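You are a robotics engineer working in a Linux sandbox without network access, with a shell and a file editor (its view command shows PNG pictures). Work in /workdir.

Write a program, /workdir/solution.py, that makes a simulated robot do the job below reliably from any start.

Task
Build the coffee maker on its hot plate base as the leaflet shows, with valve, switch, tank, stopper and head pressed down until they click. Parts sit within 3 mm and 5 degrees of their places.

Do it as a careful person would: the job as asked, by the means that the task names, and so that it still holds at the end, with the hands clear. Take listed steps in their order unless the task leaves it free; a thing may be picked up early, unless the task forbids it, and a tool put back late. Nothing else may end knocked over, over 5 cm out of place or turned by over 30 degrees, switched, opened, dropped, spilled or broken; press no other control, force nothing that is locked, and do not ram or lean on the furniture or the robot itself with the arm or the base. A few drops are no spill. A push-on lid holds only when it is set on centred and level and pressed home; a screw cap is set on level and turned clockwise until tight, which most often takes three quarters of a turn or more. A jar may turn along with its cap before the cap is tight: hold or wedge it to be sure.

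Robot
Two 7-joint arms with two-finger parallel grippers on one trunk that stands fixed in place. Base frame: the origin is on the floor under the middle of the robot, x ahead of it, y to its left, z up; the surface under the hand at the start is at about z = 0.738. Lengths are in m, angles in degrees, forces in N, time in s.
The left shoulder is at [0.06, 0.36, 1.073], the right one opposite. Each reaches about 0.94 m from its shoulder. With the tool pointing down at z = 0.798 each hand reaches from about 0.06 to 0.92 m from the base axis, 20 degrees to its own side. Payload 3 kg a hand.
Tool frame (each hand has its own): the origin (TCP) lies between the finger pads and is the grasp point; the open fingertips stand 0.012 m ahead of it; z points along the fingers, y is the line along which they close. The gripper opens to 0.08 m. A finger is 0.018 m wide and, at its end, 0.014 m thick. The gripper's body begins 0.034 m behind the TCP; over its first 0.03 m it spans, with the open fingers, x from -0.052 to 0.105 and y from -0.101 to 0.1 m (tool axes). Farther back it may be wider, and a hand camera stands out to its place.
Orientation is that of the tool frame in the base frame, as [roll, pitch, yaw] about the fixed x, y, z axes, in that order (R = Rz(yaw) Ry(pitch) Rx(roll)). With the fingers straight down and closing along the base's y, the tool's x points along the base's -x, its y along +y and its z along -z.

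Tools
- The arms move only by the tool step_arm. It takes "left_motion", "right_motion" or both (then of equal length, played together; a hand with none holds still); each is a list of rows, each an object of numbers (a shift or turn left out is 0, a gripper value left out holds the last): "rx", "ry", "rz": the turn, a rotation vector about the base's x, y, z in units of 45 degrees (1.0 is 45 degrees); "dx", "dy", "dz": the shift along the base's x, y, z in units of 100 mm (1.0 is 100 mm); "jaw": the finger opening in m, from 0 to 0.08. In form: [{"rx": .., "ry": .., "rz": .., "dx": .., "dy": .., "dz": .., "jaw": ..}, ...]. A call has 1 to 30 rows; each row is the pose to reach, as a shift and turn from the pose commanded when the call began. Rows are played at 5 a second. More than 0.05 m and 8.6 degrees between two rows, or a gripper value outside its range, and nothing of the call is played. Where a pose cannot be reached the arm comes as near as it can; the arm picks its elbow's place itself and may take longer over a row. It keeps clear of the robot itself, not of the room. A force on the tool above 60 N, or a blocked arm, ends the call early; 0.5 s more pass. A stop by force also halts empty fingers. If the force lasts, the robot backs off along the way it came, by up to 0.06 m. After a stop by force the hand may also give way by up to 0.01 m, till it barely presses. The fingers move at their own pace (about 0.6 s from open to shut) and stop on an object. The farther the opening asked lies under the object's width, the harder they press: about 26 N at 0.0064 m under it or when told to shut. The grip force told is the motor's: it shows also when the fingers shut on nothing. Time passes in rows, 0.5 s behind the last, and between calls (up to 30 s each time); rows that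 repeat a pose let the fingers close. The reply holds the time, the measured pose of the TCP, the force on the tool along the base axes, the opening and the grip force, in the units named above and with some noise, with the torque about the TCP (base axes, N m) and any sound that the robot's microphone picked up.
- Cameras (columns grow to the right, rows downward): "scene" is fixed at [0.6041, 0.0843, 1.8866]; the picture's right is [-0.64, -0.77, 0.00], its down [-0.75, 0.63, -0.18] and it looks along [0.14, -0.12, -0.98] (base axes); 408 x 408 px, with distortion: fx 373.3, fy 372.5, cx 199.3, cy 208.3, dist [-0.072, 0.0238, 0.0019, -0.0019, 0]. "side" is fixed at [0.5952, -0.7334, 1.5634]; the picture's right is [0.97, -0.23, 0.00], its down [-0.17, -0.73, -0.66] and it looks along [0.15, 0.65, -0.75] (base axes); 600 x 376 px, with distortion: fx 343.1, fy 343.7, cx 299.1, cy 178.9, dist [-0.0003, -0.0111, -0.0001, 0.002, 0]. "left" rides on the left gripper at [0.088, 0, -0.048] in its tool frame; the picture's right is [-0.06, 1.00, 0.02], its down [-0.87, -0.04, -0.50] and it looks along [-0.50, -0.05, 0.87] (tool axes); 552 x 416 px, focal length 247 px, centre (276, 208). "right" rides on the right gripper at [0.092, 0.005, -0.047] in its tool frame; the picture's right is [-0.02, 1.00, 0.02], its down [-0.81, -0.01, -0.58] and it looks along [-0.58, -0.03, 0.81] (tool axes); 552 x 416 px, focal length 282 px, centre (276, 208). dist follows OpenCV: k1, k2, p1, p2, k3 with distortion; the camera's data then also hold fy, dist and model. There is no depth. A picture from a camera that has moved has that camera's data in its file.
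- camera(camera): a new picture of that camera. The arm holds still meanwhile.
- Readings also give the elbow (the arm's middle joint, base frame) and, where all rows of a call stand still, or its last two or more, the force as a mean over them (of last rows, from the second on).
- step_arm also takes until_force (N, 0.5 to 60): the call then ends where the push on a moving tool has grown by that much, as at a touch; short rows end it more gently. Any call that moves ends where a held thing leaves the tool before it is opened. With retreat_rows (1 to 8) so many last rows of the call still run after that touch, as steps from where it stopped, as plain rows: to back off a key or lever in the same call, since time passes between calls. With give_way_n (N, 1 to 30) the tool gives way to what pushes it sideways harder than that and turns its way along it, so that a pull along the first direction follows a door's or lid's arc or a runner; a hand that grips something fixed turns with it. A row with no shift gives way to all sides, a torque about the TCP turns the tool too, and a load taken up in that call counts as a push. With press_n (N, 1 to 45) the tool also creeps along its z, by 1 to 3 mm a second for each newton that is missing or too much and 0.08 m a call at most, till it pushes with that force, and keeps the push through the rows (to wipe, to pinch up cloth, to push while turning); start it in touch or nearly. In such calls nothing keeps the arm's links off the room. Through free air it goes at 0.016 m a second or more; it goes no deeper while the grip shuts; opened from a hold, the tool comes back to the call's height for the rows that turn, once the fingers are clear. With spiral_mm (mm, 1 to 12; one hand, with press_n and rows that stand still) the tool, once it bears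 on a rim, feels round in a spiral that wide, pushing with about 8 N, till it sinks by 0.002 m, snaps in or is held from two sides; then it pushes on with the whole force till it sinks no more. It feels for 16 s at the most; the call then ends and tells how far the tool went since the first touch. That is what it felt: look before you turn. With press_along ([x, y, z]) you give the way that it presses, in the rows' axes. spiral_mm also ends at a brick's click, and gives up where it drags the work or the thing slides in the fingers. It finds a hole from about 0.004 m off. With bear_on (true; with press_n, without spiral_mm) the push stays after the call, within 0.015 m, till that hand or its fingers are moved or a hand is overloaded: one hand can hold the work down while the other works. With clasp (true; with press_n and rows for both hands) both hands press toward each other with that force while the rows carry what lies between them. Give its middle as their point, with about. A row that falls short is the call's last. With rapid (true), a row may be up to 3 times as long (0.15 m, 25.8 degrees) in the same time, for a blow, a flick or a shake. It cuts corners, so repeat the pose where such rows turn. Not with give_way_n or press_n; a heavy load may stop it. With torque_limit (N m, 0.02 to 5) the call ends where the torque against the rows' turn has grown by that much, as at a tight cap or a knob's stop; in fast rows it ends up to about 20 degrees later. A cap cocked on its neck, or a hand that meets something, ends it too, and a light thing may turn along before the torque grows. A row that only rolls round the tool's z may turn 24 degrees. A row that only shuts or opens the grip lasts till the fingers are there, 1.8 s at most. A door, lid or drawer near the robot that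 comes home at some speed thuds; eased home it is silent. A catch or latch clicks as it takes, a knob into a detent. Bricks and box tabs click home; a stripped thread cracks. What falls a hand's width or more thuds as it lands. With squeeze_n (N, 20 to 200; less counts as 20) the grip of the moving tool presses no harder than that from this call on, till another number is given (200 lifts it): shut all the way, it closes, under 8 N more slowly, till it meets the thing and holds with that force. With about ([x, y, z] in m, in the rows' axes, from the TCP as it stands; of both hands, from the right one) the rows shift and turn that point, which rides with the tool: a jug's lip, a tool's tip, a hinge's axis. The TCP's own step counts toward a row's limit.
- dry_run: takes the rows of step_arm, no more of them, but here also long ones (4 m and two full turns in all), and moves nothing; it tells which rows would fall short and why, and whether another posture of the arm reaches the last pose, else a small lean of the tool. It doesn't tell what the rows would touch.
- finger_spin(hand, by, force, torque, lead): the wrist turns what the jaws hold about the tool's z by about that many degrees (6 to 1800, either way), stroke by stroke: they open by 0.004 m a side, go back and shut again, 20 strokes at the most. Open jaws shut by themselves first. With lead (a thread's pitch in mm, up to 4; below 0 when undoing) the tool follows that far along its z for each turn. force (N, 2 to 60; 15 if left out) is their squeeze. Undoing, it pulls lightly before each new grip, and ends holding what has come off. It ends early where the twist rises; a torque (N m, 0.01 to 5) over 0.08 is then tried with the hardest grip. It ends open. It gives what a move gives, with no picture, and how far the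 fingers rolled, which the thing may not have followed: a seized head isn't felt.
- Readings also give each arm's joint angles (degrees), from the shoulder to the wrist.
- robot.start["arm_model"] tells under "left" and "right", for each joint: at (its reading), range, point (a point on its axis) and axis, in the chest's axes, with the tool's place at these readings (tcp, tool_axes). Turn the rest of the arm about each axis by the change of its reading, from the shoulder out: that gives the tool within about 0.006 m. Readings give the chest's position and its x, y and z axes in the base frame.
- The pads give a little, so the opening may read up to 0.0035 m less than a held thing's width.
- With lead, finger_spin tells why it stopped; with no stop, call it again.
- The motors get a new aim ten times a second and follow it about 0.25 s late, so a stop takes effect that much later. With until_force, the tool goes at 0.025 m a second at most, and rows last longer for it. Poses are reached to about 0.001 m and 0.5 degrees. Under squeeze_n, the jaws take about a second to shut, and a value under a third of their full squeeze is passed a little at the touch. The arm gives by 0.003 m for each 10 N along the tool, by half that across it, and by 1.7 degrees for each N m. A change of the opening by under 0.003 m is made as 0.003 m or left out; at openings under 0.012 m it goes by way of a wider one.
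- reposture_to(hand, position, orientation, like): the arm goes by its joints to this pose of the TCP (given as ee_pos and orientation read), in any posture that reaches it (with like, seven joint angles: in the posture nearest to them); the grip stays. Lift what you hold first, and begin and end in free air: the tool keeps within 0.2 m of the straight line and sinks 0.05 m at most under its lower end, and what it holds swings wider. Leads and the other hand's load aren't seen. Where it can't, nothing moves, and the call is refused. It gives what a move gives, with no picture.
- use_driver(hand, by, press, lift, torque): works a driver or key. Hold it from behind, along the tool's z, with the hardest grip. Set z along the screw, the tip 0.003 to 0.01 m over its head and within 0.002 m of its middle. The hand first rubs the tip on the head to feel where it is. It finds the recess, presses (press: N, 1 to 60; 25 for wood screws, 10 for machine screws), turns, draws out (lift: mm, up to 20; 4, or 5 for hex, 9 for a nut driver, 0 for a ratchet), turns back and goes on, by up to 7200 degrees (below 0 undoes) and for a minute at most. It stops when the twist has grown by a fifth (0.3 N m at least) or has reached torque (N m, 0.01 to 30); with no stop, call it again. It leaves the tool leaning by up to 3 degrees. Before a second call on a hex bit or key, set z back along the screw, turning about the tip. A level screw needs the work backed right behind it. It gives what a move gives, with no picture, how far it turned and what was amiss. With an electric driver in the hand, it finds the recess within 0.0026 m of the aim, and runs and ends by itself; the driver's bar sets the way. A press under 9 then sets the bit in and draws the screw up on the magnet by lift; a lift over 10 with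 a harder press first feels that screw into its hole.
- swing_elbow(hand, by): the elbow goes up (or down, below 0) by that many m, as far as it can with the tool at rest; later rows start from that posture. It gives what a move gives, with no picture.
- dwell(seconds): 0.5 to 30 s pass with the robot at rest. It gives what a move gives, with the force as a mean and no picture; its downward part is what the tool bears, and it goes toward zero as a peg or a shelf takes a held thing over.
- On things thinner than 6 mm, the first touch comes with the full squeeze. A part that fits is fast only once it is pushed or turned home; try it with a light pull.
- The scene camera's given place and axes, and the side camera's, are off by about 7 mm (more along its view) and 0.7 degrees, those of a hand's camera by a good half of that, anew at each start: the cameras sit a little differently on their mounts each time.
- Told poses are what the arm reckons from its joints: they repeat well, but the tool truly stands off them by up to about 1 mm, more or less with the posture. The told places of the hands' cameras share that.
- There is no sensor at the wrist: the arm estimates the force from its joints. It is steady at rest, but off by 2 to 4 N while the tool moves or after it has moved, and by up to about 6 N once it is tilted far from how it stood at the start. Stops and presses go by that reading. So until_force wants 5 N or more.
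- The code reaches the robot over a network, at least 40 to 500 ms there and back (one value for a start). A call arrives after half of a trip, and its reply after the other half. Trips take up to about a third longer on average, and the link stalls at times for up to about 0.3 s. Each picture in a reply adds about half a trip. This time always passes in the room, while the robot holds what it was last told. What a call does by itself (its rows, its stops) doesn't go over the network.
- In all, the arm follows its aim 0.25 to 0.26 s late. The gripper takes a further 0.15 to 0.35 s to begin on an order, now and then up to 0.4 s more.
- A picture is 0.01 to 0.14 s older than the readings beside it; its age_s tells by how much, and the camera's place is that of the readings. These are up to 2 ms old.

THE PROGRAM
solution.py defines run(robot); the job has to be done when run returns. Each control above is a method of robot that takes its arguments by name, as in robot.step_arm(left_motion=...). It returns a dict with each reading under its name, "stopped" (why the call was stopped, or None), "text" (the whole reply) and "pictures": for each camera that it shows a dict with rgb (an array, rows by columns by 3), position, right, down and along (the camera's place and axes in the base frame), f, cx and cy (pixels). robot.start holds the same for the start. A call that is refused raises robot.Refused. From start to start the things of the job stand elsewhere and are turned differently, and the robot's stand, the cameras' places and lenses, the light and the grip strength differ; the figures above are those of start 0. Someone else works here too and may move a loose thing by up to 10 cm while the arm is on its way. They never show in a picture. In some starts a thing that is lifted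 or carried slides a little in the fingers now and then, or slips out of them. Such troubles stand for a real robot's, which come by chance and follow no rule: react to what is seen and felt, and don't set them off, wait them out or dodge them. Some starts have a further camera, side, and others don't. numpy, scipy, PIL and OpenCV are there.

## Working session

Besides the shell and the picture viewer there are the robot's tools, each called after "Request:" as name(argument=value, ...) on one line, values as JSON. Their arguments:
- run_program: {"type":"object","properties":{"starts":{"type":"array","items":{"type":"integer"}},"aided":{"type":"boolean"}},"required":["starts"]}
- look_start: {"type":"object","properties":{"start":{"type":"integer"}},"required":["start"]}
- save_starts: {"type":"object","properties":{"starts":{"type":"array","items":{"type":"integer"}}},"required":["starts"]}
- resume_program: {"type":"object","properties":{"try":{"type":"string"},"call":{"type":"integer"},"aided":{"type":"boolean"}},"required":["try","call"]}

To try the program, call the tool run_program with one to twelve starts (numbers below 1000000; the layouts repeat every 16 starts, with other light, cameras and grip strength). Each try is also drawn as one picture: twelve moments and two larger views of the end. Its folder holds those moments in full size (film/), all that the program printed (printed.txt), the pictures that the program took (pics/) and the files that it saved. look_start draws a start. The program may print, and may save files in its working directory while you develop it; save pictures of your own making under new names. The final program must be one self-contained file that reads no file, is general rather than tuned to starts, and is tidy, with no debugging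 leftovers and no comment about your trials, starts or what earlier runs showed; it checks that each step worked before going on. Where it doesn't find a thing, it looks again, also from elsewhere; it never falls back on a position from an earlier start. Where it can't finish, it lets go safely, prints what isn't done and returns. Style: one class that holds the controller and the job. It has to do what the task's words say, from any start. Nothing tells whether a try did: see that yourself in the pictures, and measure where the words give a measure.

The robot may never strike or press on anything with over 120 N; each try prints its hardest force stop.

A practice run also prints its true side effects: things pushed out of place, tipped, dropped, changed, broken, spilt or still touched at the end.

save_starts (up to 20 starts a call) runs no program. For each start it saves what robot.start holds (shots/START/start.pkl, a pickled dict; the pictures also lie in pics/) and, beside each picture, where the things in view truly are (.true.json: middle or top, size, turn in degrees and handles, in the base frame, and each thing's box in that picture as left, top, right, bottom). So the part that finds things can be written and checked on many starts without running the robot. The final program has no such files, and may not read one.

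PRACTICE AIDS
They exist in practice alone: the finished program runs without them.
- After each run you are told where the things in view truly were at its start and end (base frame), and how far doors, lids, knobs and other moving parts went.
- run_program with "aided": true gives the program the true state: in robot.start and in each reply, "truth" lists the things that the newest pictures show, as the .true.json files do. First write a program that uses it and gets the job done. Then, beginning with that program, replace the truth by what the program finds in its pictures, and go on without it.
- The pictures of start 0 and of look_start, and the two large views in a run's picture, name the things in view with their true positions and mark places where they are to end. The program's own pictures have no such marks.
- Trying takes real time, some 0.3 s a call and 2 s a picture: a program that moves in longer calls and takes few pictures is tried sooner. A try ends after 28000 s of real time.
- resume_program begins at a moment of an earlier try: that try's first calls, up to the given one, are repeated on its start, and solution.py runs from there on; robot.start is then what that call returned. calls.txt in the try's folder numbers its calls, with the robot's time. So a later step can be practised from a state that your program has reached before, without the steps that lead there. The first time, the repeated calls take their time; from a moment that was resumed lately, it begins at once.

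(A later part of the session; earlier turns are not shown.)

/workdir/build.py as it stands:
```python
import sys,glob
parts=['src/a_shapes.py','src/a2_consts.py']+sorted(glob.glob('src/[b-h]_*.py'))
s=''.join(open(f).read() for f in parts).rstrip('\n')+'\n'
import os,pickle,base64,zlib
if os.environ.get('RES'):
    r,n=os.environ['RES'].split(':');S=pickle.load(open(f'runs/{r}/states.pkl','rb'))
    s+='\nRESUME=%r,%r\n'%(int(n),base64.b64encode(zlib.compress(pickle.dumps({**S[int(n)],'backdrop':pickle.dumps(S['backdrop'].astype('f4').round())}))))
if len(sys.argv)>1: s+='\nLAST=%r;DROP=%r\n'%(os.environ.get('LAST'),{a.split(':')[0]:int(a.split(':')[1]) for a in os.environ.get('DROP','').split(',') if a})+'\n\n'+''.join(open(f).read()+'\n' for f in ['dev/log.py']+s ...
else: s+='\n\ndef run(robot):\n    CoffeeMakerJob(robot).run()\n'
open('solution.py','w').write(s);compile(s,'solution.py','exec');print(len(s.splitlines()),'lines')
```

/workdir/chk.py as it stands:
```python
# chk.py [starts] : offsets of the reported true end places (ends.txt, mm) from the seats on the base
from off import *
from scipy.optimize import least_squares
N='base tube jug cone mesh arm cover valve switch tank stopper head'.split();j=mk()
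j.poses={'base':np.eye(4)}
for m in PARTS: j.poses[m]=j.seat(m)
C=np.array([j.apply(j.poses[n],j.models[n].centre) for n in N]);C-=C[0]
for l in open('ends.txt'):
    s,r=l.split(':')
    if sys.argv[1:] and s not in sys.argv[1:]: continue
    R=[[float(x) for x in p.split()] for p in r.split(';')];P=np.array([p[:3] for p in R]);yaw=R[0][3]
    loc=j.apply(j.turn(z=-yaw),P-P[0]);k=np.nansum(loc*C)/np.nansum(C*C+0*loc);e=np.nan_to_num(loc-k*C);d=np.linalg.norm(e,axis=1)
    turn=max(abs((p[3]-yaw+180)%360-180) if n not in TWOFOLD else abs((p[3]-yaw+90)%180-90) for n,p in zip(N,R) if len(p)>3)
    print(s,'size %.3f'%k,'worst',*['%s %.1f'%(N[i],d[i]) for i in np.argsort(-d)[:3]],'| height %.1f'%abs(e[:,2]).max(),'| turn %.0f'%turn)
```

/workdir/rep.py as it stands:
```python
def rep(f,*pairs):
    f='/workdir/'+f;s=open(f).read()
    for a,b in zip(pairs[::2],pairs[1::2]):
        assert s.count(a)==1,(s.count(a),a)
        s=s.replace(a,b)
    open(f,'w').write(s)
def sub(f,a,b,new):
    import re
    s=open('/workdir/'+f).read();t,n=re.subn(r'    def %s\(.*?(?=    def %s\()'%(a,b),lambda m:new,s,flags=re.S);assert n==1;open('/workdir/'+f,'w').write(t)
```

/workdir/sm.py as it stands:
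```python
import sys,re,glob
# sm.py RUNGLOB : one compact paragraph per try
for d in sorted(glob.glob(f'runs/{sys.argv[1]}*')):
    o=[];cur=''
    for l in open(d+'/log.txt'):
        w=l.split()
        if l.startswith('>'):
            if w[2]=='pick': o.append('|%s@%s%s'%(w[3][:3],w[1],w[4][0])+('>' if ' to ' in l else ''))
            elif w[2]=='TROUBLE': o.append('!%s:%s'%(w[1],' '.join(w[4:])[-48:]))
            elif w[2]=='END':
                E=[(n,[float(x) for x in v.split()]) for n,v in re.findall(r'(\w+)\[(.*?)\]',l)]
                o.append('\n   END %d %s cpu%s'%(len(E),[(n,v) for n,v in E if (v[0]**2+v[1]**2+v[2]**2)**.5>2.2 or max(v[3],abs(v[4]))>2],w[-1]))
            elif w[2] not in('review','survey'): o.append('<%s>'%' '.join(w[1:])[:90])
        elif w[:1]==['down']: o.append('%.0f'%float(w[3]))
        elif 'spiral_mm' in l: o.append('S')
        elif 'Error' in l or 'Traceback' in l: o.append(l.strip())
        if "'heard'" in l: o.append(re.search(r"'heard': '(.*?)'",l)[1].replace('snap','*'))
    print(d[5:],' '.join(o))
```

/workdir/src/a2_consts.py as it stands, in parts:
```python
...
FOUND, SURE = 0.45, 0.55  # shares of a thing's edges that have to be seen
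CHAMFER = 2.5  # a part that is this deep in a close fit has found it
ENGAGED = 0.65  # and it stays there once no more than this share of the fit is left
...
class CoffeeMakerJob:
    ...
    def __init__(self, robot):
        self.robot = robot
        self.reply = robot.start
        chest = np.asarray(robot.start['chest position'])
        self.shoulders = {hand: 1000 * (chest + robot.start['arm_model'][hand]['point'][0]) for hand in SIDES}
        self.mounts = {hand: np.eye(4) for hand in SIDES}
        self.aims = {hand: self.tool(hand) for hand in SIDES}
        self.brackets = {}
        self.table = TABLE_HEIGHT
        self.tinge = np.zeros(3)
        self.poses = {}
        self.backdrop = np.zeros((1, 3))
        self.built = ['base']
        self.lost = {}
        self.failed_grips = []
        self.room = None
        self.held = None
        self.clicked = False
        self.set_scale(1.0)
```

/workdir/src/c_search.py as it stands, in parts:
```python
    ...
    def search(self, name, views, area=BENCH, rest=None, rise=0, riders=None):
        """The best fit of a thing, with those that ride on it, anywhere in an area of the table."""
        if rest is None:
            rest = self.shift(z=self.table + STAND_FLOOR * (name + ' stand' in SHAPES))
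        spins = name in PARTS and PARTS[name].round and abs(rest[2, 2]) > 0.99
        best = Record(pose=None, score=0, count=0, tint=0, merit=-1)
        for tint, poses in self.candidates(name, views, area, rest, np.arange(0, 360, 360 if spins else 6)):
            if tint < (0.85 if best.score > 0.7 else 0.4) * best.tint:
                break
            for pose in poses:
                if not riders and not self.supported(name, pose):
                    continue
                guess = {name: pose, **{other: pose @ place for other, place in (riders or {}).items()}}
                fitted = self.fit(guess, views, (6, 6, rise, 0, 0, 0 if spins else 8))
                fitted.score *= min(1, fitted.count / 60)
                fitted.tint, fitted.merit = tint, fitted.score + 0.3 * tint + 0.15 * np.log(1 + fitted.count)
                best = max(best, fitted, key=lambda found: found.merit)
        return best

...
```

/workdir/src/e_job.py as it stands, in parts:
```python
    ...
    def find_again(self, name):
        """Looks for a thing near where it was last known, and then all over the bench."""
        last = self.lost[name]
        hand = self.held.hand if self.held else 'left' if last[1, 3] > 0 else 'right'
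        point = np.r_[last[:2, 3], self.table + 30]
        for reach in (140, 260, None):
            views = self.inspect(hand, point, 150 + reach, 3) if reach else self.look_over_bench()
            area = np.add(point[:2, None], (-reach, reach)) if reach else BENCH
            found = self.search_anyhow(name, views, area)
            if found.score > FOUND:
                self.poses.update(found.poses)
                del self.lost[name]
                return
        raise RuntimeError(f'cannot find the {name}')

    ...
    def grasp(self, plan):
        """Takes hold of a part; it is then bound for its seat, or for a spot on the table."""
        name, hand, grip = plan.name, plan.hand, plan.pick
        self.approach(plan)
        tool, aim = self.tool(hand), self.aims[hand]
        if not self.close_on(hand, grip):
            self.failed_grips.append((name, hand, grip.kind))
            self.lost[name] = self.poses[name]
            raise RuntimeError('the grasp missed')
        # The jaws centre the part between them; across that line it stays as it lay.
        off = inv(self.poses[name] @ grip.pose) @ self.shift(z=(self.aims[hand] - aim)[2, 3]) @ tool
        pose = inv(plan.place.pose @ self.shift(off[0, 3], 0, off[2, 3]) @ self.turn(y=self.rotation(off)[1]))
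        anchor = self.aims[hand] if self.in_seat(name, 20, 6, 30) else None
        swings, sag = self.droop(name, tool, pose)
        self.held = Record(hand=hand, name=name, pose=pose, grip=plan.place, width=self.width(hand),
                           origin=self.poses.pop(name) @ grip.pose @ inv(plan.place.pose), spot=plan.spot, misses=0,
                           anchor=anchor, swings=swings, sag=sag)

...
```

```bash
cd /workdir; python3 - <<'E'
from rep import *
rep('src/c_search.py',"fitted.score *= min(1, fitted.count / 60)","fitted.score *= min(1, fitted.count / 60) * (tint > FAINT)")
rep('src/a2_consts.py',"CHAMFER = 2.5","FAINT = 0.02  # a place that shows less of a thing's colour does not hold it\nCHAMFER = 2.5",
"        self.failed_grips = []\n","        self.sought = []\n        self.failed_grips = []\n")
rep('src/e_job.py','''"""Looks for a thing near where it was last known, and then all over the bench."""
''','''"""Looks for a thing near where it was last known; if that fails or keeps misleading, all over the bench."""
        self.sought.append(name)
''',"for reach in (140, 260, None):","for reach in (140, 260, None) if self.sought.count(name) % 3 else (None, 140):",
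"""        # The jaws centre the part between""","""        self.sought.clear()
        # The jaws centre the part between""")
E
RES=059_start1014:66 python3 build.py dev/x3.py
```

```text
1929 lines
```

Request:
resume_program(try="059_start1014", call=66, aided=true)

```text
start 1014: the program ran to its end; ended at 938 s after 387 calls; force stops 0; side effects: none; picture: runs/060_start1014/film.png
truly, at the start (base frame, m): hot plate base middle [0.682, 0.006, 0.758], turned -96.0 degrees; riser tube middle [0.867, 0.001, 0.841], turned -91.0 degrees; steel jug middle [0.638, -0.368, 0.784], turned 73.0 degrees; filter cone middle [0.827, -0.184, 0.767], turned -84.0 degrees; mesh filter middle [0.767, -0.367, 0.765], turned -88.0 degrees; spray arm middle [0.599, -0.208, 0.746], turned -98.0 degrees; top cover middle [0.695, 0.386, 0.752], turned -80.0 degrees; inlet valve middle [0.615, 0.194, 0.758], turned -91.0 degrees; rocker switch middle [0.699, -0.159, 0.753], turned -127.0 degrees; water tank middle [0.761, 0.169, 0.816], turned -86.0 degrees; jug stopper middle [0.711, -0.242, 0.75], turned -119.0 degrees; brew head middle [0.903, 0.38, 0.762], turned -88.0 degrees
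truly, at the end (base frame, m): hot plate base middle [0.736, -0.02, 0.758], turned -95.0 degrees; steel jug middle [0.73, -0.078, 0.82], turned -96.0 degrees; filter cone middle [0.732, -0.058, 0.916], turned -163.0 degrees; mesh filter middle [0.732, -0.059, 0.918], turned -95.0 degrees; spray arm middle [0.737, -0.008, 0.953], turned -96.0 degrees; top cover middle [0.736, -0.019, 0.97], turned -95.0 degrees; rocker switch middle [0.673, -0.098, 0.77], turned -95.0 degrees; water tank middle [0.742, 0.046, 0.849], turned -95.0 degrees; jug stopper middle [0.732, -0.058, 0.87], turned -110.0 degrees; brew head middle [0.736, -0.019, 0.941], turned -95.0 degrees
The coffee maker is built.
```

```bash
cd /workdir; grep END runs/060*/log.txt | cut -c1-500; python3 sm.py 059 | grep -v END | cut -c1-420; grep -E "review (jug|stopper)|nudge" runs/059_start1098/log.txt
```

```text
> 453 END switch[0.1 -0.8 0.7 0.0 0.0] valve[0.3 0.9 0.7 1.0 0.0] tube[0.5 0.2 0.8 0.0 0.0] tank[0.2 0.4 0.9 0.0 0.0] jug[-0.3 -0.9 0.2 0.0 -1.0] stopper[-0.6 -0.7 0.1 0.0 0.0] head[0.2 0.1 0.9 0.0 0.0] cone[-0.6 -0.7 1.3 0.0 0.0] mesh[0.4 -0.6 1.2 0.0 0.0] arm[-0.4 -0.0 1.0 1.0 -1.0] cover[0.2 -0.1 0.5 0.0 0.0] cpu 46
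059_start1003 |swi@42r !55:the base is not where it was <61 true base [686.0 28.0 762.0] 0 seen [685.5 28.7 762.2] 0> 2 * |val@79r 14 7 * |tub@116l 16 S 16 !142:it did not go in -0 |tan@158l 178 2 * |jug@198r 0 |sto@228r 1 * |hea@258l -0 * |con@296r 2 |mes@322r 0 |arm@348r 1 1 |cov@378l 1 
059_start1010 |swi@42r 2 * |val@71l 6 5 * |tub@104r 0 |tan@132l 167 2 * |jug@195r 1 <223 nudge jug> |sto@242r 1 * |hea@272l 1 * |con@310r 0 |mes@336r 1 |arm@362r 1 1 |cov@391l 1 
059_start1011 |jug@42r> |swi@64r 15 S * 0 |val@93l 6 5 * |tub@126r -0 |tan@154l 167 2 * |jug@220r -0 |sto@248r 1 * <276 nudge stopper> |hea@295l> |hea@319l 1 * |con@355r 1 |mes@381r 1 |arm@407r 1 1 |cov@436l 0 
059_start1012 |jug@44r> |swi@66r 2 * |val@97l 8 5 * |tub@130l -1 |tan@156l 166 2 * |jug@194r 0 |sto@224r 1 * |hea@256l> |hea@281r 1 * |con@316r 1 |mes@342r 0 |arm@368l 1 0 |cov@399l 0 
059_start1014 |swi@42r !55:the base is not where it was thud <58 true base [736.0 -20.0 758.0] 0 seen [681.7 6.8 758.0] 0> !58:tool; the commanded pose is now the measured one <66 true base [736.0 -20.0 758.0] 0 seen [736.7 -19.7 758.0] 0> <74 true switch [575.0 -232.0 753.0] 0 seen [686.4 76.7 746.7] 82> !74:there is no way to take it <82 true switch [575.0 -232.0 753.0] 0 seen [710.7 188.7 749.6] 83> |tan@82l> |swi
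059_start1038 |swi@42r 2 * |val@72l 11 6 * |tub@107l -0 |tan@133l 176 2 * |jug@172l> |jug@192r -0 |sto@220r 1 * |hea@251l 9 S 2 * |con@292r 1 |mes@319r 0 |arm@345r> |arm@367l 12 11 11 12 1 1 |cov@423l 1 
059_start1043 |jug@42r> |swi@64r 2 * |val@93l 11 6 * |tub@129r -0 |tan@157l 167 1 * |jug@197r 0 |sto@227r 1 * |hea@259l> |hea@283l 2 * |con@321r !325:the cone is not where it was <331 true cone [711.0 -357.0 765.0] 0 seen [711.3 -357.0 765.0] 0> |con@331r 0 |mes@357r 0 |arm@383r 1 1 |cov@412l 0 
059_start1073 |swi@42l 15 S * 0 |val@73l 6 * -0 |tub@101l -0 |tan@127l 171 2 * |jug@165r 1 <193 nudge jug> |sto@214r * -0 <243 nudge stopper> |hea@264l 2 * |con@301r 2 |mes@327r> |mes@347l 0 |arm@375l 1 1 |cov@404l 0 
059_start1086 |swi@42r 2 * |val@73l 11 11 * |tub@108l -1 |tan@134l 176 2 * |jug@175l> |jug@195r -0 |sto@223r 1 * <256 nudge stopper> |hea@277l 1 * |con@313r 1 |mes@339r 0 |arm@365r> |arm@387l 1 1 |cov@418l 0 
059_start1098 |swi@42l 2 * |val@73l 7 3 * |tub@104l -0 |tan@130l 175 1 * |jug@190r -0 |sto@220r * 0 <247 nudge stopper> |hea@266l 2 * |con@303r 1 |mes@329r 0 |arm@355r 1 1 |cov@384l 1 
059_start172 |swi@42l 1 * |val@77l 10 10 * |tub@112l 0 |tan@138l> |tan@160l 178 1 * |jug@222r 0 |sto@252r !256:the stopper is not where it was <262 true stopper [766.0 -228.0 744.0] 0 seen [765.8 -227.7 743.0] 0> |sto@262r 2 * |hea@290l 1 * |con@327r 2 |mes@354r 1 |arm@380l 2 1 |cov@411l thud !423:tool; the commanded pose is now the measured one <429 true cover [729.0 320.0 745.0] 0 seen [728.8 320.1 744.6] 0> |cov@4
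059_start218 |swi@42l 1 * |val@73l 6 * -0 |tub@101l -0 |tan@128l 175 1 * |jug@169r 0 |sto@199r 1 * <227 nudge stopper> |hea@246l 2 * |con@284r !286:the cone is not where it was <292 true cone [712.0 -413.0 764.0] 0 seen [711.8 -413.2 763.5] 0> |con@292r 1 |mes@319r 0 |arm@345r 0 0 |cov@374l 0 
> 220 review jug [-0.4 0.1 0.2 0.3 -0.2 -0.2] true [-1.1 -0.0 0.6 0.0 0.0] False
> 247 review stopper [-0.0 -0.4 0.1 0.1 -0.1 -0.2] true [-0.2 -1.7 0.0 0.0 0.0] True
> 247 nudge stopper
> 266 review stopper [-0.2 0.3 0.0 -0.0 0.1 -0.0] true [-2.2 1.4 0.0 0.0 0.0] True
> 303 review jug [-0.9 0.7 0.1 -0.5 -0.6 -0.2] true [-2.1 1.0 0.6 0.0 0.0] False
> 420 review jug [-1.1 0.5 -0.1 -0.3 -0.2 0.0] true [-2.1 1.0 0.6 0.0 0.0] False
```

```bash
cd /workdir && python3 build.py && md5sum solution.py && awk 'length>120' solution.py | wc -l; tail -5 solution.py
```

```text
1832 lines
6d0c90d2a59025c9ad4dd51d728b41e6  solution.py
0
        print('Not done: ' + ', '.join(left) if left else 'The coffee maker is built.')


def run(robot):
    CoffeeMakerJob(robot).run()
```

Request:
run_program(starts=[222,223,224,225,226,227,228,229,230,231,232,233])

```text
start 222: the program ran to its end; ended at 813 s after 462 calls; force stops 0; side effects: none; picture: runs/061_start222/film.png
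truly, at the start (base frame, m): hot plate base middle [0.658, 0.182, 0.753], turned -74.0 degrees; riser tube middle [0.842, 0.238, 0.837], turned -77.0 degrees; steel jug middle [0.841, 0.008, 0.779], turned -52.0 degrees; filter cone middle [0.827, -0.153, 0.761], turned -63.0 degrees; mesh filter middle [0.687, -0.197, 0.759], turned -97.0 degrees; spray arm middle [0.645, -0.037, 0.74], turned -101.0 degrees; top cover middle [0.546, 0.558, 0.746], turned -94.0 degrees; inlet valve middle [0.551, 0.364, 0.752], turned -77.0 degrees; rocker switch middle [0.722, 0.054, 0.747], turned -118.0 degrees; water tank middle [0.685, 0.371, 0.811], turned -76.0 degrees; jug stopper middle [0.712, -0.047, 0.744], turned -92.0 degrees; brew head middle [0.799, 0.522, 0.756], turned -77.0 degrees
truly, at the end (base frame, m): hot plate base middle [0.658, 0.181, 0.753], turned -73.0 degrees; riser tube middle [0.638, 0.246, 0.852], turned -152.0 degrees; steel jug middle [0.675, 0.124, 0.816], turned -73.0 degrees; filter cone middle [0.669, 0.144, 0.913], turned -90.0 degrees; mesh filter middle [0.67, 0.143, 0.915], turned -73.0 degrees; spray arm middle [0.655, 0.193, 0.951], turned -73.0 degrees; top cover middle [0.658, 0.182, 0.969], turned -73.0 degrees; inlet valve middle [0.604, 0.236, 0.767], turned -60.0 degrees; rocker switch middle [0.628, 0.083, 0.765], turned -73.0 degrees; water tank middle [0.638, 0.246, 0.845], turned -73.0 degrees; jug stopper middle [0.67, 0.143, 0.867], turned 15.0 degrees; brew head middle [0.657, 0.182, 0.939], turned -73.0 degrees
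jug: the jug slipped out
The coffee maker is built.

start 223: the program ran to its end; ended at 791 s after 412 calls; force stops 0; side effects: none; picture: runs/061_start223/film.png
truly, at the start (base frame, m): hot plate base middle [0.738, -0.037, 0.76], turned -68.0 degrees; riser tube middle [0.892, -0.026, 0.841], turned -94.0 degrees; steel jug middle [0.787, -0.232, 0.785], turned -93.0 degrees; filter cone middle [0.734, -0.427, 0.768], turned -88.0 degrees; mesh filter middle [0.602, -0.372, 0.766], turned -102.0 degrees; spray arm middle [0.607, -0.218, 0.748], turned -104.0 degrees; top cover middle [0.73, 0.404, 0.753], turned -90.0 degrees; inlet valve middle [0.65, 0.18, 0.759], turned -94.0 degrees; rocker switch middle [0.619, -0.12, 0.754], turned -77.0 degrees; water tank middle [0.806, 0.146, 0.816], turned -122.0 degrees; jug stopper middle [0.689, -0.276, 0.751], turned -116.0 degrees; brew head middle [0.917, 0.325, 0.763], turned -94.0 degrees
truly, at the end (base frame, m): hot plate base middle [0.735, -0.038, 0.76], turned -69.0 degrees; riser tube middle [0.712, 0.023, 0.855], turned -10.0 degrees; steel jug middle [0.756, -0.092, 0.82], turned -69.0 degrees; filter cone middle [0.75, -0.073, 0.913], turned -37.0 degrees; mesh filter middle [0.749, -0.074, 0.915], turned -69.0 degrees; spray arm middle [0.731, -0.028, 0.95], turned -69.0 degrees; top cover middle [0.735, -0.037, 0.967], turned -69.0 degrees; inlet valve middle [0.68, 0.01, 0.773], turned -91.0 degrees; rocker switch middle [0.715, -0.133, 0.771], turned -68.0 degrees; water tank middle [0.712, 0.023, 0.848], turned -69.0 degrees; jug stopper middle [0.75, -0.074, 0.869], turned -35.0 degrees; brew head middle [0.735, -0.037, 0.938], turned -69.0 degrees
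The coffee maker is built.

start 224: the program ran to its end; ended at 811 s after 410 calls; force stops 0; side effects: none; picture: runs/061_start224/film.png
truly, at the start (base frame, m): hot plate base middle [0.697, -0.018, 0.758], turned -119.0 degrees; riser tube middle [0.888, -0.022, 0.838], turned -94.0 degrees; steel jug middle [0.799, -0.245, 0.783], turned -102.0 degrees; filter cone middle [0.679, -0.442, 0.766], turned -107.0 degrees; mesh filter middle [0.793, -0.401, 0.764], turned -62.0 degrees; spray arm middle [0.595, -0.197, 0.746], turned -93.0 degrees; top cover middle [0.684, 0.353, 0.751], turned -107.0 degrees; inlet valve middle [0.646, 0.185, 0.757], turned -94.0 degrees; rocker switch middle [0.741, -0.187, 0.752], turned -115.0 degrees; water tank middle [0.813, 0.187, 0.813], turned -71.0 degrees; jug stopper middle [0.67, -0.276, 0.749], turned -114.0 degrees; brew head middle [0.862, 0.367, 0.761], turned -83.0 degrees
truly, at the end (base frame, m): hot plate base middle [0.697, -0.018, 0.758], turned -118.0 degrees; riser tube middle [0.728, 0.039, 0.852], turned -16.0 degrees; steel jug middle [0.669, -0.069, 0.818], turned -119.0 degrees; filter cone middle [0.679, -0.051, 0.91], turned -107.0 degrees; mesh filter middle [0.679, -0.051, 0.912], turned -118.0 degrees; spray arm middle [0.702, -0.008, 0.946], turned -119.0 degrees; top cover middle [0.698, -0.017, 0.963], turned -118.0 degrees; rocker switch middle [0.611, -0.064, 0.769], turned -118.0 degrees; water tank middle [0.728, 0.039, 0.845], turned -118.0 degrees; jug stopper middle [0.678, -0.052, 0.866], turned -112.0 degrees; brew head middle [0.698, -0.017, 0.935], turned -118.0 degrees
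The coffee maker is built.

start 225: the program ran to its end; ended at 872 s after 493 calls; force stops 0; side effects: none; picture: runs/061_start225/film.png
truly, at the start (base frame, m): hot plate base middle [0.701, 0.149, 0.76], turned -69.0 degrees; riser tube middle [0.877, 0.175, 0.842], turned -82.0 degrees; steel jug middle [0.801, -0.027, 0.786], turned -68.0 degrees; filter cone middle [0.817, -0.235, 0.768], turned -110.0 degrees; mesh filter middle [0.697, -0.259, 0.766], turned -92.0 degrees; spray arm middle [0.624, -0.059, 0.748], turned -78.0 degrees; top cover middle [0.618, 0.512, 0.753], turned -56.0 degrees; inlet valve middle [0.597, 0.327, 0.759], turned -82.0 degrees; rocker switch middle [0.696, -0.015, 0.754], turned -73.0 degrees; water tank middle [0.756, 0.354, 0.817], turned -77.0 degrees; jug stopper middle [0.717, -0.13, 0.752], turned -88.0 degrees; brew head middle [0.828, 0.538, 0.763], turned -90.0 degrees
truly, at the end (base frame, m): hot plate base middle [0.7, 0.149, 0.76], turned -69.0 degrees; riser tube middle [0.676, 0.211, 0.856], turned -136.0 degrees; steel jug middle [0.72, 0.094, 0.821], turned -69.0 degrees; filter cone middle [0.713, 0.114, 0.916], turned -43.0 degrees; mesh filter middle [0.714, 0.114, 0.918], turned -69.0 degrees; spray arm middle [0.695, 0.161, 0.953], turned -69.0 degrees; top cover middle [0.699, 0.151, 0.97], turned -69.0 degrees; inlet valve middle [0.644, 0.199, 0.774], turned -61.0 degrees; rocker switch middle [0.678, 0.053, 0.772], turned -69.0 degrees; water tank middle [0.676, 0.211, 0.85], turned -69.0 degrees; jug stopper middle [0.713, 0.113, 0.871], turned 38.0 degrees; brew head middle [0.699, 0.151, 0.941], turned -69.0 degrees
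switch: it did not go in
switch: it did not go in
The coffee maker is built.

start 226: the program ran to its end; ended at 761 s after 433 calls; force stops 1, the hardest at 60 N; side effects: none; picture: runs/061_start226/film.png
truly, at the start (base frame, m): hot plate base middle [0.697, 0.011, 0.752], turned -54.0 degrees; riser tube middle [0.884, -0.007, 0.832], turned -92.0 degrees; steel jug middle [0.891, -0.137, 0.777], turned -79.0 degrees; filter cone middle [0.843, -0.333, 0.76], turned -124.0 degrees; mesh filter middle [0.688, -0.413, 0.758], turned -117.0 degrees; spray arm middle [0.599, -0.225, 0.74], turned -98.0 degrees; top cover middle [0.665, 0.365, 0.746], turned -96.0 degrees; inlet valve middle [0.635, 0.19, 0.752], turned -92.0 degrees; rocker switch middle [0.787, -0.193, 0.747], turned -109.0 degrees; water tank middle [0.81, 0.18, 0.808], turned -85.0 degrees; jug stopper middle [0.699, -0.283, 0.744], turned -83.0 degrees; brew head middle [0.826, 0.363, 0.755], turned -91.0 degrees
truly, at the end (base frame, m): hot plate base middle [0.697, 0.011, 0.752], turned -54.0 degrees; riser tube middle [0.659, 0.063, 0.846], turned 6.0 degrees; steel jug middle [0.731, -0.033, 0.812], turned -54.0 degrees; filter cone middle [0.72, -0.019, 0.904], turned -132.0 degrees; mesh filter middle [0.72, -0.02, 0.906], turned -54.0 degrees; spray arm middle [0.691, 0.02, 0.939], turned -54.0 degrees; top cover middle [0.697, 0.012, 0.956], turned -54.0 degrees; inlet valve middle [0.632, 0.043, 0.766], turned -56.0 degrees; rocker switch middle [0.702, -0.085, 0.764], turned -54.0 degrees; water tank middle [0.659, 0.063, 0.839], turned -54.0 degrees; jug stopper middle [0.72, -0.018, 0.86], turned -47.0 degrees; brew head middle [0.697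, 0.012, 0.928], turned -54.0 degrees
The coffee maker is built.

start 227: the program ran to its end; ended at 915 s after 439 calls; force stops 1, the hardest at 100 N; side effects: none; picture: runs/061_start227/film.png
truly, at the start (base frame, m): hot plate base middle [0.691, -0.07, 0.757], turned -103.0 degrees; riser tube middle [0.87, -0.08, 0.838], turned -97.0 degrees; steel jug middle [0.743, -0.285, 0.783], turned -98.0 degrees; filter cone middle [0.763, -0.432, 0.765], turned -103.0 degrees; mesh filter middle [0.605, -0.449, 0.763], turned -113.0 degrees; spray arm middle [0.556, -0.296, 0.745], turned -95.0 degrees; top cover middle [0.703, 0.303, 0.751], turned -107.0 degrees; inlet valve middle [0.64, 0.139, 0.757], turned -97.0 degrees; rocker switch middle [0.681, -0.232, 0.752], turned -130.0 degrees; water tank middle [0.795, 0.138, 0.813], turned -111.0 degrees; jug stopper middle [0.655, -0.312, 0.749], turned -117.0 degrees; brew head middle [0.932, 0.293, 0.76], turned -59.0 degrees; leaflet middle [0.972, -0.368, 0.88], turned -108.0 degrees
truly, at the end (base frame, m): hot plate base middle [0.683, -0.071, 0.757], turned -102.0 degrees; riser tube middle [0.696, -0.007, 0.852], turned -123.0 degrees; steel jug middle [0.672, -0.127, 0.817], turned -101.0 degrees; filter cone middle [0.675, -0.107, 0.91], turned -85.0 degrees; mesh filter middle [0.675, -0.108, 0.912], turned -102.0 degrees; spray arm middle [0.686, -0.06, 0.946], turned -101.0 degrees; top cover middle [0.683, -0.07, 0.963], turned -102.0 degrees; inlet valve middle [0.663, -0.001, 0.771], turned -109.0 degrees; rocker switch middle [0.614, -0.139, 0.769], turned -102.0 degrees; water tank middle [0.696, -0.008, 0.845], turned -102.0 degrees; jug stopper middle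 [0.675, -0.108, 0.865], turned -128.0 degrees; brew head middle [0.683, -0.07, 0.934], turned -102.0 degrees
The coffee maker is built.

start 228: the program ran to its end; ended at 840 s after 452 calls; force stops 0; side effects: none; picture: runs/061_start228/film.png
truly, at the start (base frame, m): hot plate base middle [0.728, 0.038, 0.768], turned -78.0 degrees; riser tube middle [0.895, 0.034, 0.847], turned -91.0 degrees; steel jug middle [0.791, -0.192, 0.793], turned -88.0 degrees; filter cone middle [0.777, -0.382, 0.776], turned -71.0 degrees; mesh filter middle [0.613, -0.316, 0.774], turned -79.0 degrees; spray arm middle [0.61, -0.121, 0.756], turned -92.0 degrees; top cover middle [0.731, 0.392, 0.761], turned -94.0 degrees; inlet valve middle [0.642, 0.227, 0.767], turned -91.0 degrees; rocker switch middle [0.728, -0.136, 0.762], turned -53.0 degrees; water tank middle [0.805, 0.243, 0.823], turned -63.0 degrees; jug stopper middle [0.691, -0.219, 0.76], turned -88.0 degrees; brew head middle [0.91, 0.407, 0.771], turned -104.0 degrees
truly, at the end (base frame, m): hot plate base middle [0.727, 0.037, 0.768], turned -77.0 degrees; riser tube middle [0.713, 0.1, 0.861], turned -154.0 degrees; steel jug middle [0.739, -0.017, 0.827], turned -77.0 degrees; filter cone middle [0.735, 0.002, 0.919], turned -28.0 degrees; mesh filter middle [0.734, 0.002, 0.921], turned -77.0 degrees; spray arm middle [0.725, 0.049, 0.955], turned -77.0 degrees; top cover middle [0.727, 0.039, 0.972], turned -77.0 degrees; inlet valve middle [0.68, 0.093, 0.782], turned -79.0 degrees; rocker switch middle [0.693, -0.052, 0.779], turned -77.0 degrees; water tank middle [0.713, 0.1, 0.855], turned -77.0 degrees; jug stopper middle [0.735, 0.002, 0.875], turned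 -150.0 degrees; brew head middle [0.727, 0.039, 0.943], turned -77.0 degrees
The coffee maker is built.

start 229: the program ran to its end; ended at 836 s after 403 calls; force stops 0; side effects: none; picture: runs/061_start229/film.png
truly, at the start (base frame, m): hot plate base middle [0.71, 0.087, 0.754], turned -105.0 degrees; riser tube middle [0.862, 0.109, 0.838], turned -85.0 degrees; steel jug middle [0.857, -0.061, 0.78], turned -90.0 degrees; filter cone middle [0.825, -0.278, 0.762], turned -62.0 degrees; mesh filter middle [0.702, -0.329, 0.76], turned -111.0 degrees; spray arm middle [0.602, -0.144, 0.741], turned -88.0 degrees; top cover middle [0.603, 0.486, 0.747], turned -69.0 degrees; inlet valve middle [0.59, 0.274, 0.753], turned -85.0 degrees; rocker switch middle [0.684, -0.048, 0.748], turned -48.0 degrees; water tank middle [0.771, 0.312, 0.812], turned -98.0 degrees; jug stopper middle [0.73, -0.154, 0.745], turned -95.0 degrees; brew head middle [0.82, 0.477, 0.757], turned -84.0 degrees
truly, at the end (base frame, m): hot plate base middle [0.71, 0.086, 0.754], turned -104.0 degrees; riser tube middle [0.726, 0.152, 0.852], turned -39.0 degrees; steel jug middle [0.695, 0.03, 0.816], turned -104.0 degrees; filter cone middle [0.701, 0.049, 0.913], turned -47.0 degrees; mesh filter middle [0.7, 0.049, 0.915], turned -104.0 degrees; spray arm middle [0.712, 0.098, 0.951], turned -104.0 degrees; top cover middle [0.711, 0.088, 0.969], turned -104.0 degrees; inlet valve middle [0.692, 0.161, 0.768], turned -98.0 degrees; rocker switch middle [0.636, 0.018, 0.765], turned -104.0 degrees; water tank middle [0.727, 0.152, 0.845], turned -104.0 degrees; jug stopper middle [0.7, 0.049, 0.867], turned -19.0 degrees; brew head middle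 [0.71, 0.088, 0.939], turned -104.0 degrees
The coffee maker is built.

start 230: the program ran to its end; ended at 890 s after 392 calls; force stops 0; side effects: none; picture: runs/061_start230/film.png
truly, at the start (base frame, m): hot plate base middle [0.682, 0.007, 0.758], turned -96.0 degrees; riser tube middle [0.867, 0.001, 0.841], turned -91.0 degrees; steel jug middle [0.638, -0.368, 0.784], turned 73.0 degrees; filter cone middle [0.827, -0.184, 0.767], turned -84.0 degrees; mesh filter middle [0.767, -0.366, 0.765], turned -88.0 degrees; spray arm middle [0.599, -0.207, 0.746], turned -98.0 degrees; top cover middle [0.695, 0.386, 0.752], turned -80.0 degrees; inlet valve middle [0.614, 0.194, 0.758], turned -91.0 degrees; rocker switch middle [0.699, -0.159, 0.753], turned -127.0 degrees; water tank middle [0.761, 0.169, 0.816], turned -86.0 degrees; jug stopper middle [0.711, -0.242, 0.75], turned -119.0 degrees; brew head middle [0.902, 0.381, 0.762], turned -88.0 degrees
truly, at the end (base frame, m): hot plate base middle [0.681, 0.007, 0.758], turned -96.0 degrees; riser tube middle [0.688, 0.074, 0.856], turned -129.0 degrees; steel jug middle [0.676, -0.05, 0.82], turned -96.0 degrees; filter cone middle [0.677, -0.031, 0.916], turned -163.0 degrees; mesh filter middle [0.677, -0.031, 0.918], turned -96.0 degrees; spray arm middle [0.683, 0.019, 0.953], turned -95.0 degrees; top cover middle [0.682, 0.009, 0.97], turned -96.0 degrees; inlet valve middle [0.653, 0.077, 0.773], turned -67.0 degrees; rocker switch middle [0.619, -0.07, 0.77], turned -96.0 degrees; water tank middle [0.688, 0.074, 0.849], turned -95.0 degrees; jug stopper middle [0.678, -0.031, 0.87], turned -35.0 degrees; brew head middle [0.682, 0.009, 0.941], turned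 -96.0 degrees
The coffee maker is built.

start 231: the program ran to its end; ended at 869 s after 452 calls; force stops 0; side effects: none; picture: runs/061_start231/film.png
truly, at the start (base frame, m): hot plate base middle [0.72, 0.078, 0.752], turned -95.0 degrees; riser tube middle [0.865, 0.077, 0.835], turned -87.0 degrees; steel jug middle [0.812, -0.32, 0.778], turned 169.0 degrees; filter cone middle [0.646, -0.327, 0.761], turned -74.0 degrees; mesh filter middle [0.854, -0.143, 0.759], turned -53.0 degrees; spray arm middle [0.615, -0.134, 0.74], turned -111.0 degrees; top cover middle [0.627, 0.434, 0.746], turned -61.0 degrees; inlet valve middle [0.599, 0.251, 0.752], turned -87.0 degrees; rocker switch middle [0.582, 0.008, 0.747], turned -76.0 degrees; water tank middle [0.724, 0.257, 0.81], turned -89.0 degrees; jug stopper middle [0.728, -0.187, 0.744], turned -94.0 degrees; brew head middle [0.819, 0.474, 0.756], turned -88.0 degrees
truly, at the end (base frame, m): hot plate base middle [0.719, 0.077, 0.752], turned -95.0 degrees; riser tube middle [0.724, 0.143, 0.849], turned -48.0 degrees; steel jug middle [0.714, 0.018, 0.814], turned -95.0 degrees; filter cone middle [0.716, 0.038, 0.908], turned 11.0 degrees; mesh filter middle [0.716, 0.038, 0.91], turned -95.0 degrees; top cover middle [0.719, 0.078, 0.963], turned -95.0 degrees; inlet valve middle [0.69, 0.145, 0.766], turned -62.0 degrees; rocker switch middle [0.658, -0.001, 0.764], turned -94.0 degrees; water tank middle [0.724, 0.143, 0.842], turned -95.0 degrees; jug stopper middle [0.716, 0.037, 0.863], turned -54.0 degrees; brew head middle [0.719, 0.078, 0.933], turned -95.0 degrees
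cone: the cone is not where it was
The coffee maker is built.

start 232: the program ran to its end; ended at 784 s after 450 calls; force stops 1, the hardest at 60 N; side effects: none; picture: runs/061_start232/film.png
truly, at the start (base frame, m): hot plate base middle [0.7, 0.09, 0.764], turned -89.0 degrees; riser tube middle [0.862, 0.118, 0.849], turned -85.0 degrees; steel jug middle [0.795, -0.136, 0.791], turned -102.0 degrees; filter cone middle [0.905, -0.25, 0.773], turned -122.0 degrees; mesh filter middle [0.686, -0.322, 0.771], turned -65.0 degrees; spray arm middle [0.607, -0.13, 0.752], turned -93.0 degrees; top cover middle [0.588, 0.45, 0.757], turned -87.0 degrees; inlet valve middle [0.592, 0.285, 0.764], turned -85.0 degrees; rocker switch middle [0.702, -0.095, 0.758], turned -70.0 degrees; water tank middle [0.81, 0.28, 0.823], turned -103.0 degrees; jug stopper middle [0.706, -0.174, 0.756], turned -63.0 degrees; brew head middle [0.799, 0.48, 0.768], turned -109.0 degrees
truly, at the end (base frame, m): hot plate base middle [0.7, 0.089, 0.764], turned -89.0 degrees; riser tube middle [0.698, 0.158, 0.864], turned -145.0 degrees; steel jug middle [0.701, 0.029, 0.828], turned -89.0 degrees; filter cone middle [0.7, 0.05, 0.925], turned -136.0 degrees; mesh filter middle [0.7, 0.05, 0.927], turned -89.0 degrees; spray arm middle [0.699, 0.102, 0.963], turned -89.0 degrees; top cover middle [0.699, 0.091, 0.981], turned -89.0 degrees; inlet valve middle [0.663, 0.157, 0.779], turned -83.0 degrees; rocker switch middle [0.645, 0.003, 0.776], turned -89.0 degrees; water tank middle [0.698, 0.158, 0.857], turned -89.0 degrees; jug stopper middle [0.7, 0.049, 0.878], turned 43.0 degrees; brew head middle [0.699, 0.091, 0.951], turned -89.0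 degrees
The coffee maker is built.

start 233: the program ran to its end; ended at 716 s after 416 calls; force stops 1, the hardest at 60 N; side effects: none; picture: runs/061_start233/film.png
truly, at the start (base frame, m): hot plate base middle [0.652, 0.119, 0.756], turned -75.0 degrees; riser tube middle [0.859, 0.14, 0.837], turned -82.0 degrees; steel jug middle [0.789, -0.099, 0.781], turned -67.0 degrees; filter cone middle [0.782, -0.248, 0.764], turned -48.0 degrees; mesh filter middle [0.667, -0.274, 0.762], turned -68.0 degrees; spray arm middle [0.609, -0.122, 0.744], turned -83.0 degrees; top cover middle [0.597, 0.47, 0.749], turned -92.0 degrees; inlet valve middle [0.579, 0.291, 0.755], turned -82.0 degrees; rocker switch middle [0.731, 0.005, 0.75], turned -83.0 degrees; water tank middle [0.689, 0.293, 0.812], turned -95.0 degrees; jug stopper middle [0.711, -0.16, 0.747], turned -85.0 degrees; brew head middle [0.832, 0.498, 0.759], turned -84.0 degrees
truly, at the end (base frame, m): hot plate base middle [0.652, 0.119, 0.756], turned -75.0 degrees; riser tube middle [0.635, 0.182, 0.851], turned -156.0 degrees; steel jug middle [0.667, 0.064, 0.816], turned -75.0 degrees; filter cone middle [0.662, 0.083, 0.91], turned -2.0 degrees; mesh filter middle [0.662, 0.083, 0.912], turned -75.0 degrees; spray arm middle [0.649, 0.13, 0.946], turned -75.0 degrees; top cover middle [0.651, 0.12, 0.964], turned -75.0 degrees; inlet valve middle [0.602, 0.173, 0.77], turned -92.0 degrees; rocker switch middle [0.621, 0.026, 0.767], turned -75.0 degrees; water tank middle [0.635, 0.182, 0.845], turned -75.0 degrees; jug stopper middle [0.662, 0.083, 0.865], turned 139.0 degrees; brew head middle [0.652, 0.12, 0.935], turned -75.0 degrees
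The coffee maker is built.
```

```bash
cd /workdir && cp solution.py good_6d0c90d2.py && cp -r src src_bak8 && cat >> ends.txt <<'E'
222: 658 181 753 -73;638 246 852;675 124 816 -73;669 144 913;670 143 915 -73;655 193 951 -73;658 182 969 -73;604 236 767;628 83 765 -73;638 246 845 -73;670 143 867;657 182 939 -73
223: 735 -38 760 -69;712 23 855;756 -92 820 -69;750 -73 913;749 -74 915 -69;731 -28 950 -69;735 -37 967 -69;680 10 773;715 -133 771 -68;712 23 848 -69;750 -74 869;735 -37 938 -69
224: 697 -18 758 -118;728 39 852;669 -69 818 -119;679 -51 910;679 -51 912 -118;702 -8 946 -119;698 -17 963 -118;nan nan nan;611 -64 769 -118;728 39 845 -118;678 -52 866;698 -17 935 -118
225: 700 149 760 -69;676 211 856;720 94 821 -69;713 114 916;714 114 918 -69;695 161 953 -69;699 151 970 -69;644 199 774;678 53 772 -69;676 211 850 -69;713 113 871;699 151 941 -69
226: 697 11 752 -54;659 63 846;731 -33 812 -54;720 -19 904;720 -20 906 -54;691 20 939 -54;697 12 956 -54;632 43 766;702 -85 764 -54;659 63 839 -54;720 -18 860;697 12 928 -54
227: 683 -71 757 -102;696 -7 852;672 -127 817 -101;675 -107 910;675 -108 912 -102;686 -60 946 -101;683 -70 963 -102;663 -1 771;614 -139 769 -102;696 -8 845 -102;675 -108 865;683 -70 934 -102
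228: 727 37 768 -77;713 100 861;739 -17 827 -77;735 2 919;734 2 921 -77;725 49 955 -77;727 39 972 -77;680 93 782;693 -52 779 -77;713 100 855 -77;735 2 875;727 39 943 -77
229: 710 86 754 -104;726 152 852;695 30 816 -104;701 49 913;700 49 915 -104;712 98 951 -104;711 88 969 -104;692 161 768;636 18 765 -104;727 152 845 -104;700 49 867;710 88 939 -104
230: 681 7 758 -96;688 74 856;676 -50 820 -96;677 -31 916;677 -31 918 -96;683 19 953 -95;682 9 970 -96;653 77 773;619 -70 770 -96;688 74 849 -95;678 -31 870;682 9 941 -96
231: 719 77 752 -95;724 143 849;714 18 814 -95;716 38 908;716 38 910 -95;nan nan nan;719 78 963 -95;690 145 766;658 -1 764 -94;724 143 842 -95;716 37 863;719 78 933 -95
232: 700 89 764 -89;698 158 864;701 29 828 -89;700 50 925;700 50 927 -89;699 102 963 -89;699 91 981 -89;663 157 779;645 3 776 -89;698 158 857 -89;700 49 878;699 91 951 -89
233: 652 119 756 -75;635 182 851;667 64 816 -75;662 83 910;662 83 912 -75;649 130 946 -75;651 120 964 -75;602 173 770;621 26 767 -75;635 182 845 -75;662 83 865;652 120 935 -75
E
export OMP_NUM_THREADS=1; python3 chk.py $(seq 222 233); grep -v -E "step_arm$|camera$|reposture_to$" runs/061_start227/calls.txt | head; ls runs/061_start227
```

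```text
222 size 1.009 worst switch 1.1 cone 1.1 arm 0.8 | height 0.6 | turn 0
223 size 0.966 worst stopper 1.5 cone 1.5 switch 1.2 | height 1.0 | turn 1
224 size 0.959 worst stopper 1.6 jug 1.6 tank 0.9 | height 0.6 | turn 1
225 size 0.982 worst arm 1.5 cone 1.3 jug 1.2 | height 0.8 | turn 0
226 size 0.955 worst jug 1.9 stopper 1.7 switch 1.4 | height 1.1 | turn 0
227 size 0.962 worst cone 1.1 switch 1.0 stopper 0.9 | height 1.0 | turn 1
228 size 0.950 worst mesh 2.0 stopper 1.6 cone 1.5 | height 0.6 | turn 0
229 size 1.002 worst jug 1.8 stopper 1.3 cone 1.3 | height 0.7 | turn 0
230 size 0.992 worst switch 1.9 jug 1.9 stopper 1.4 | height 0.7 | turn 1
231 size 0.984 worst stopper 1.6 switch 1.2 valve 1.2 | height 0.7 | turn 1
232 size 1.015 worst arm 1.3 cover 1.3 head 1.1 | height 0.8 | turn 0
233 size 0.969 worst stopper 1.1 cover 0.9 mesh 0.8 | height 0.7 | turn 0
calls.txt
film
film.png
pics
printed.txt
solution.py
```

View /workdir/runs/061_start227/film.png

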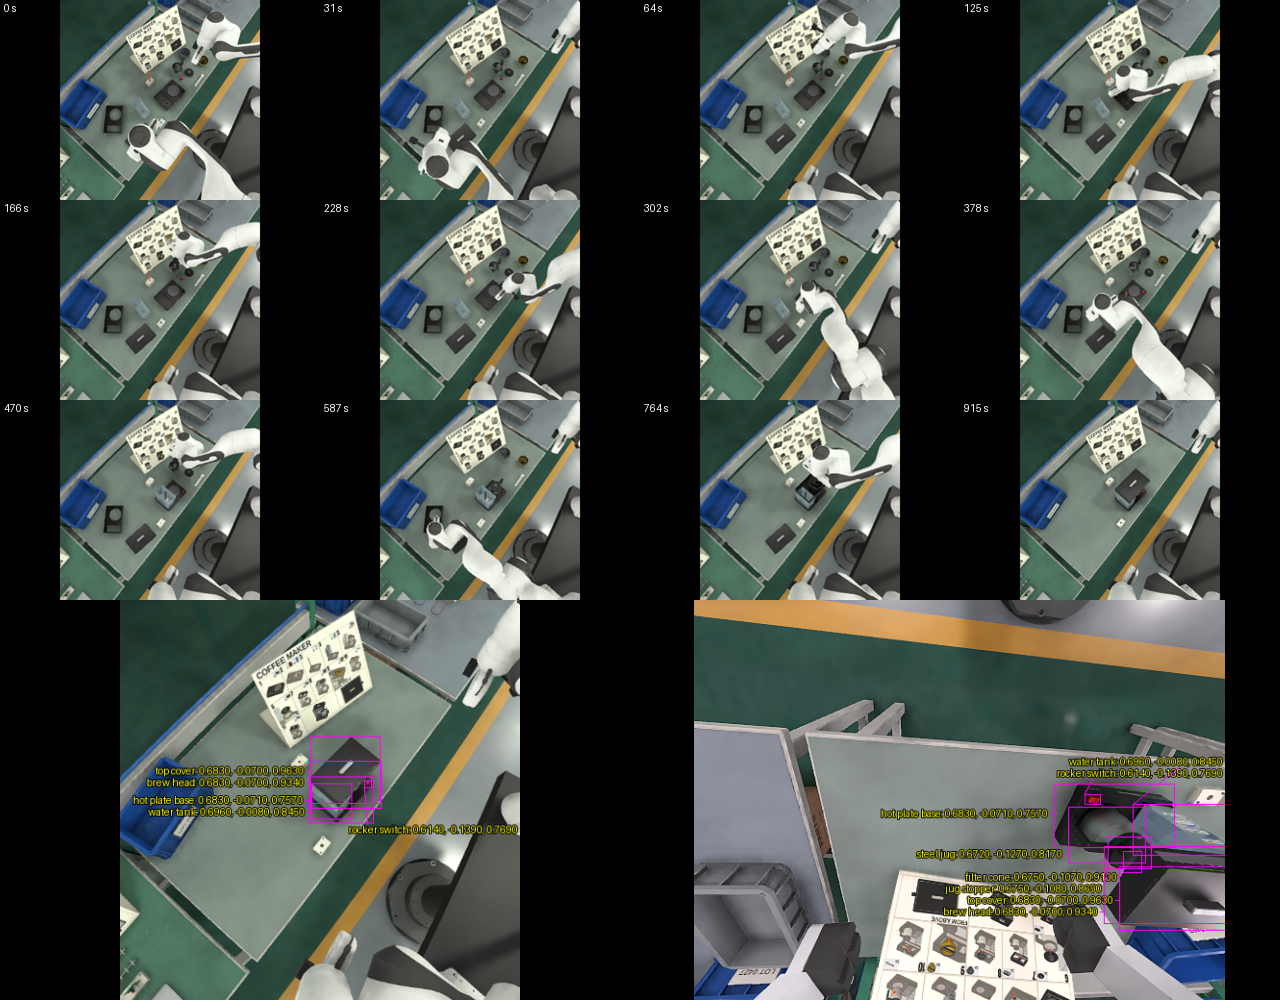

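Request:
save_starts(starts=[227,224,231])

```text
shots/227: start.pkl, pics/000_scene.true.json, pics/000_right.true.json, pics/000_left.true.json, pics/000_side.true.json
shots/224: start.pkl, pics/000_scene.true.json, pics/000_right.true.json, pics/000_left.true.json, pics/000_side.true.json
shots/231: start.pkl, pics/000_scene.true.json, pics/000_right.true.json, pics/000_left.true.json, pics/000_side.true.json
```

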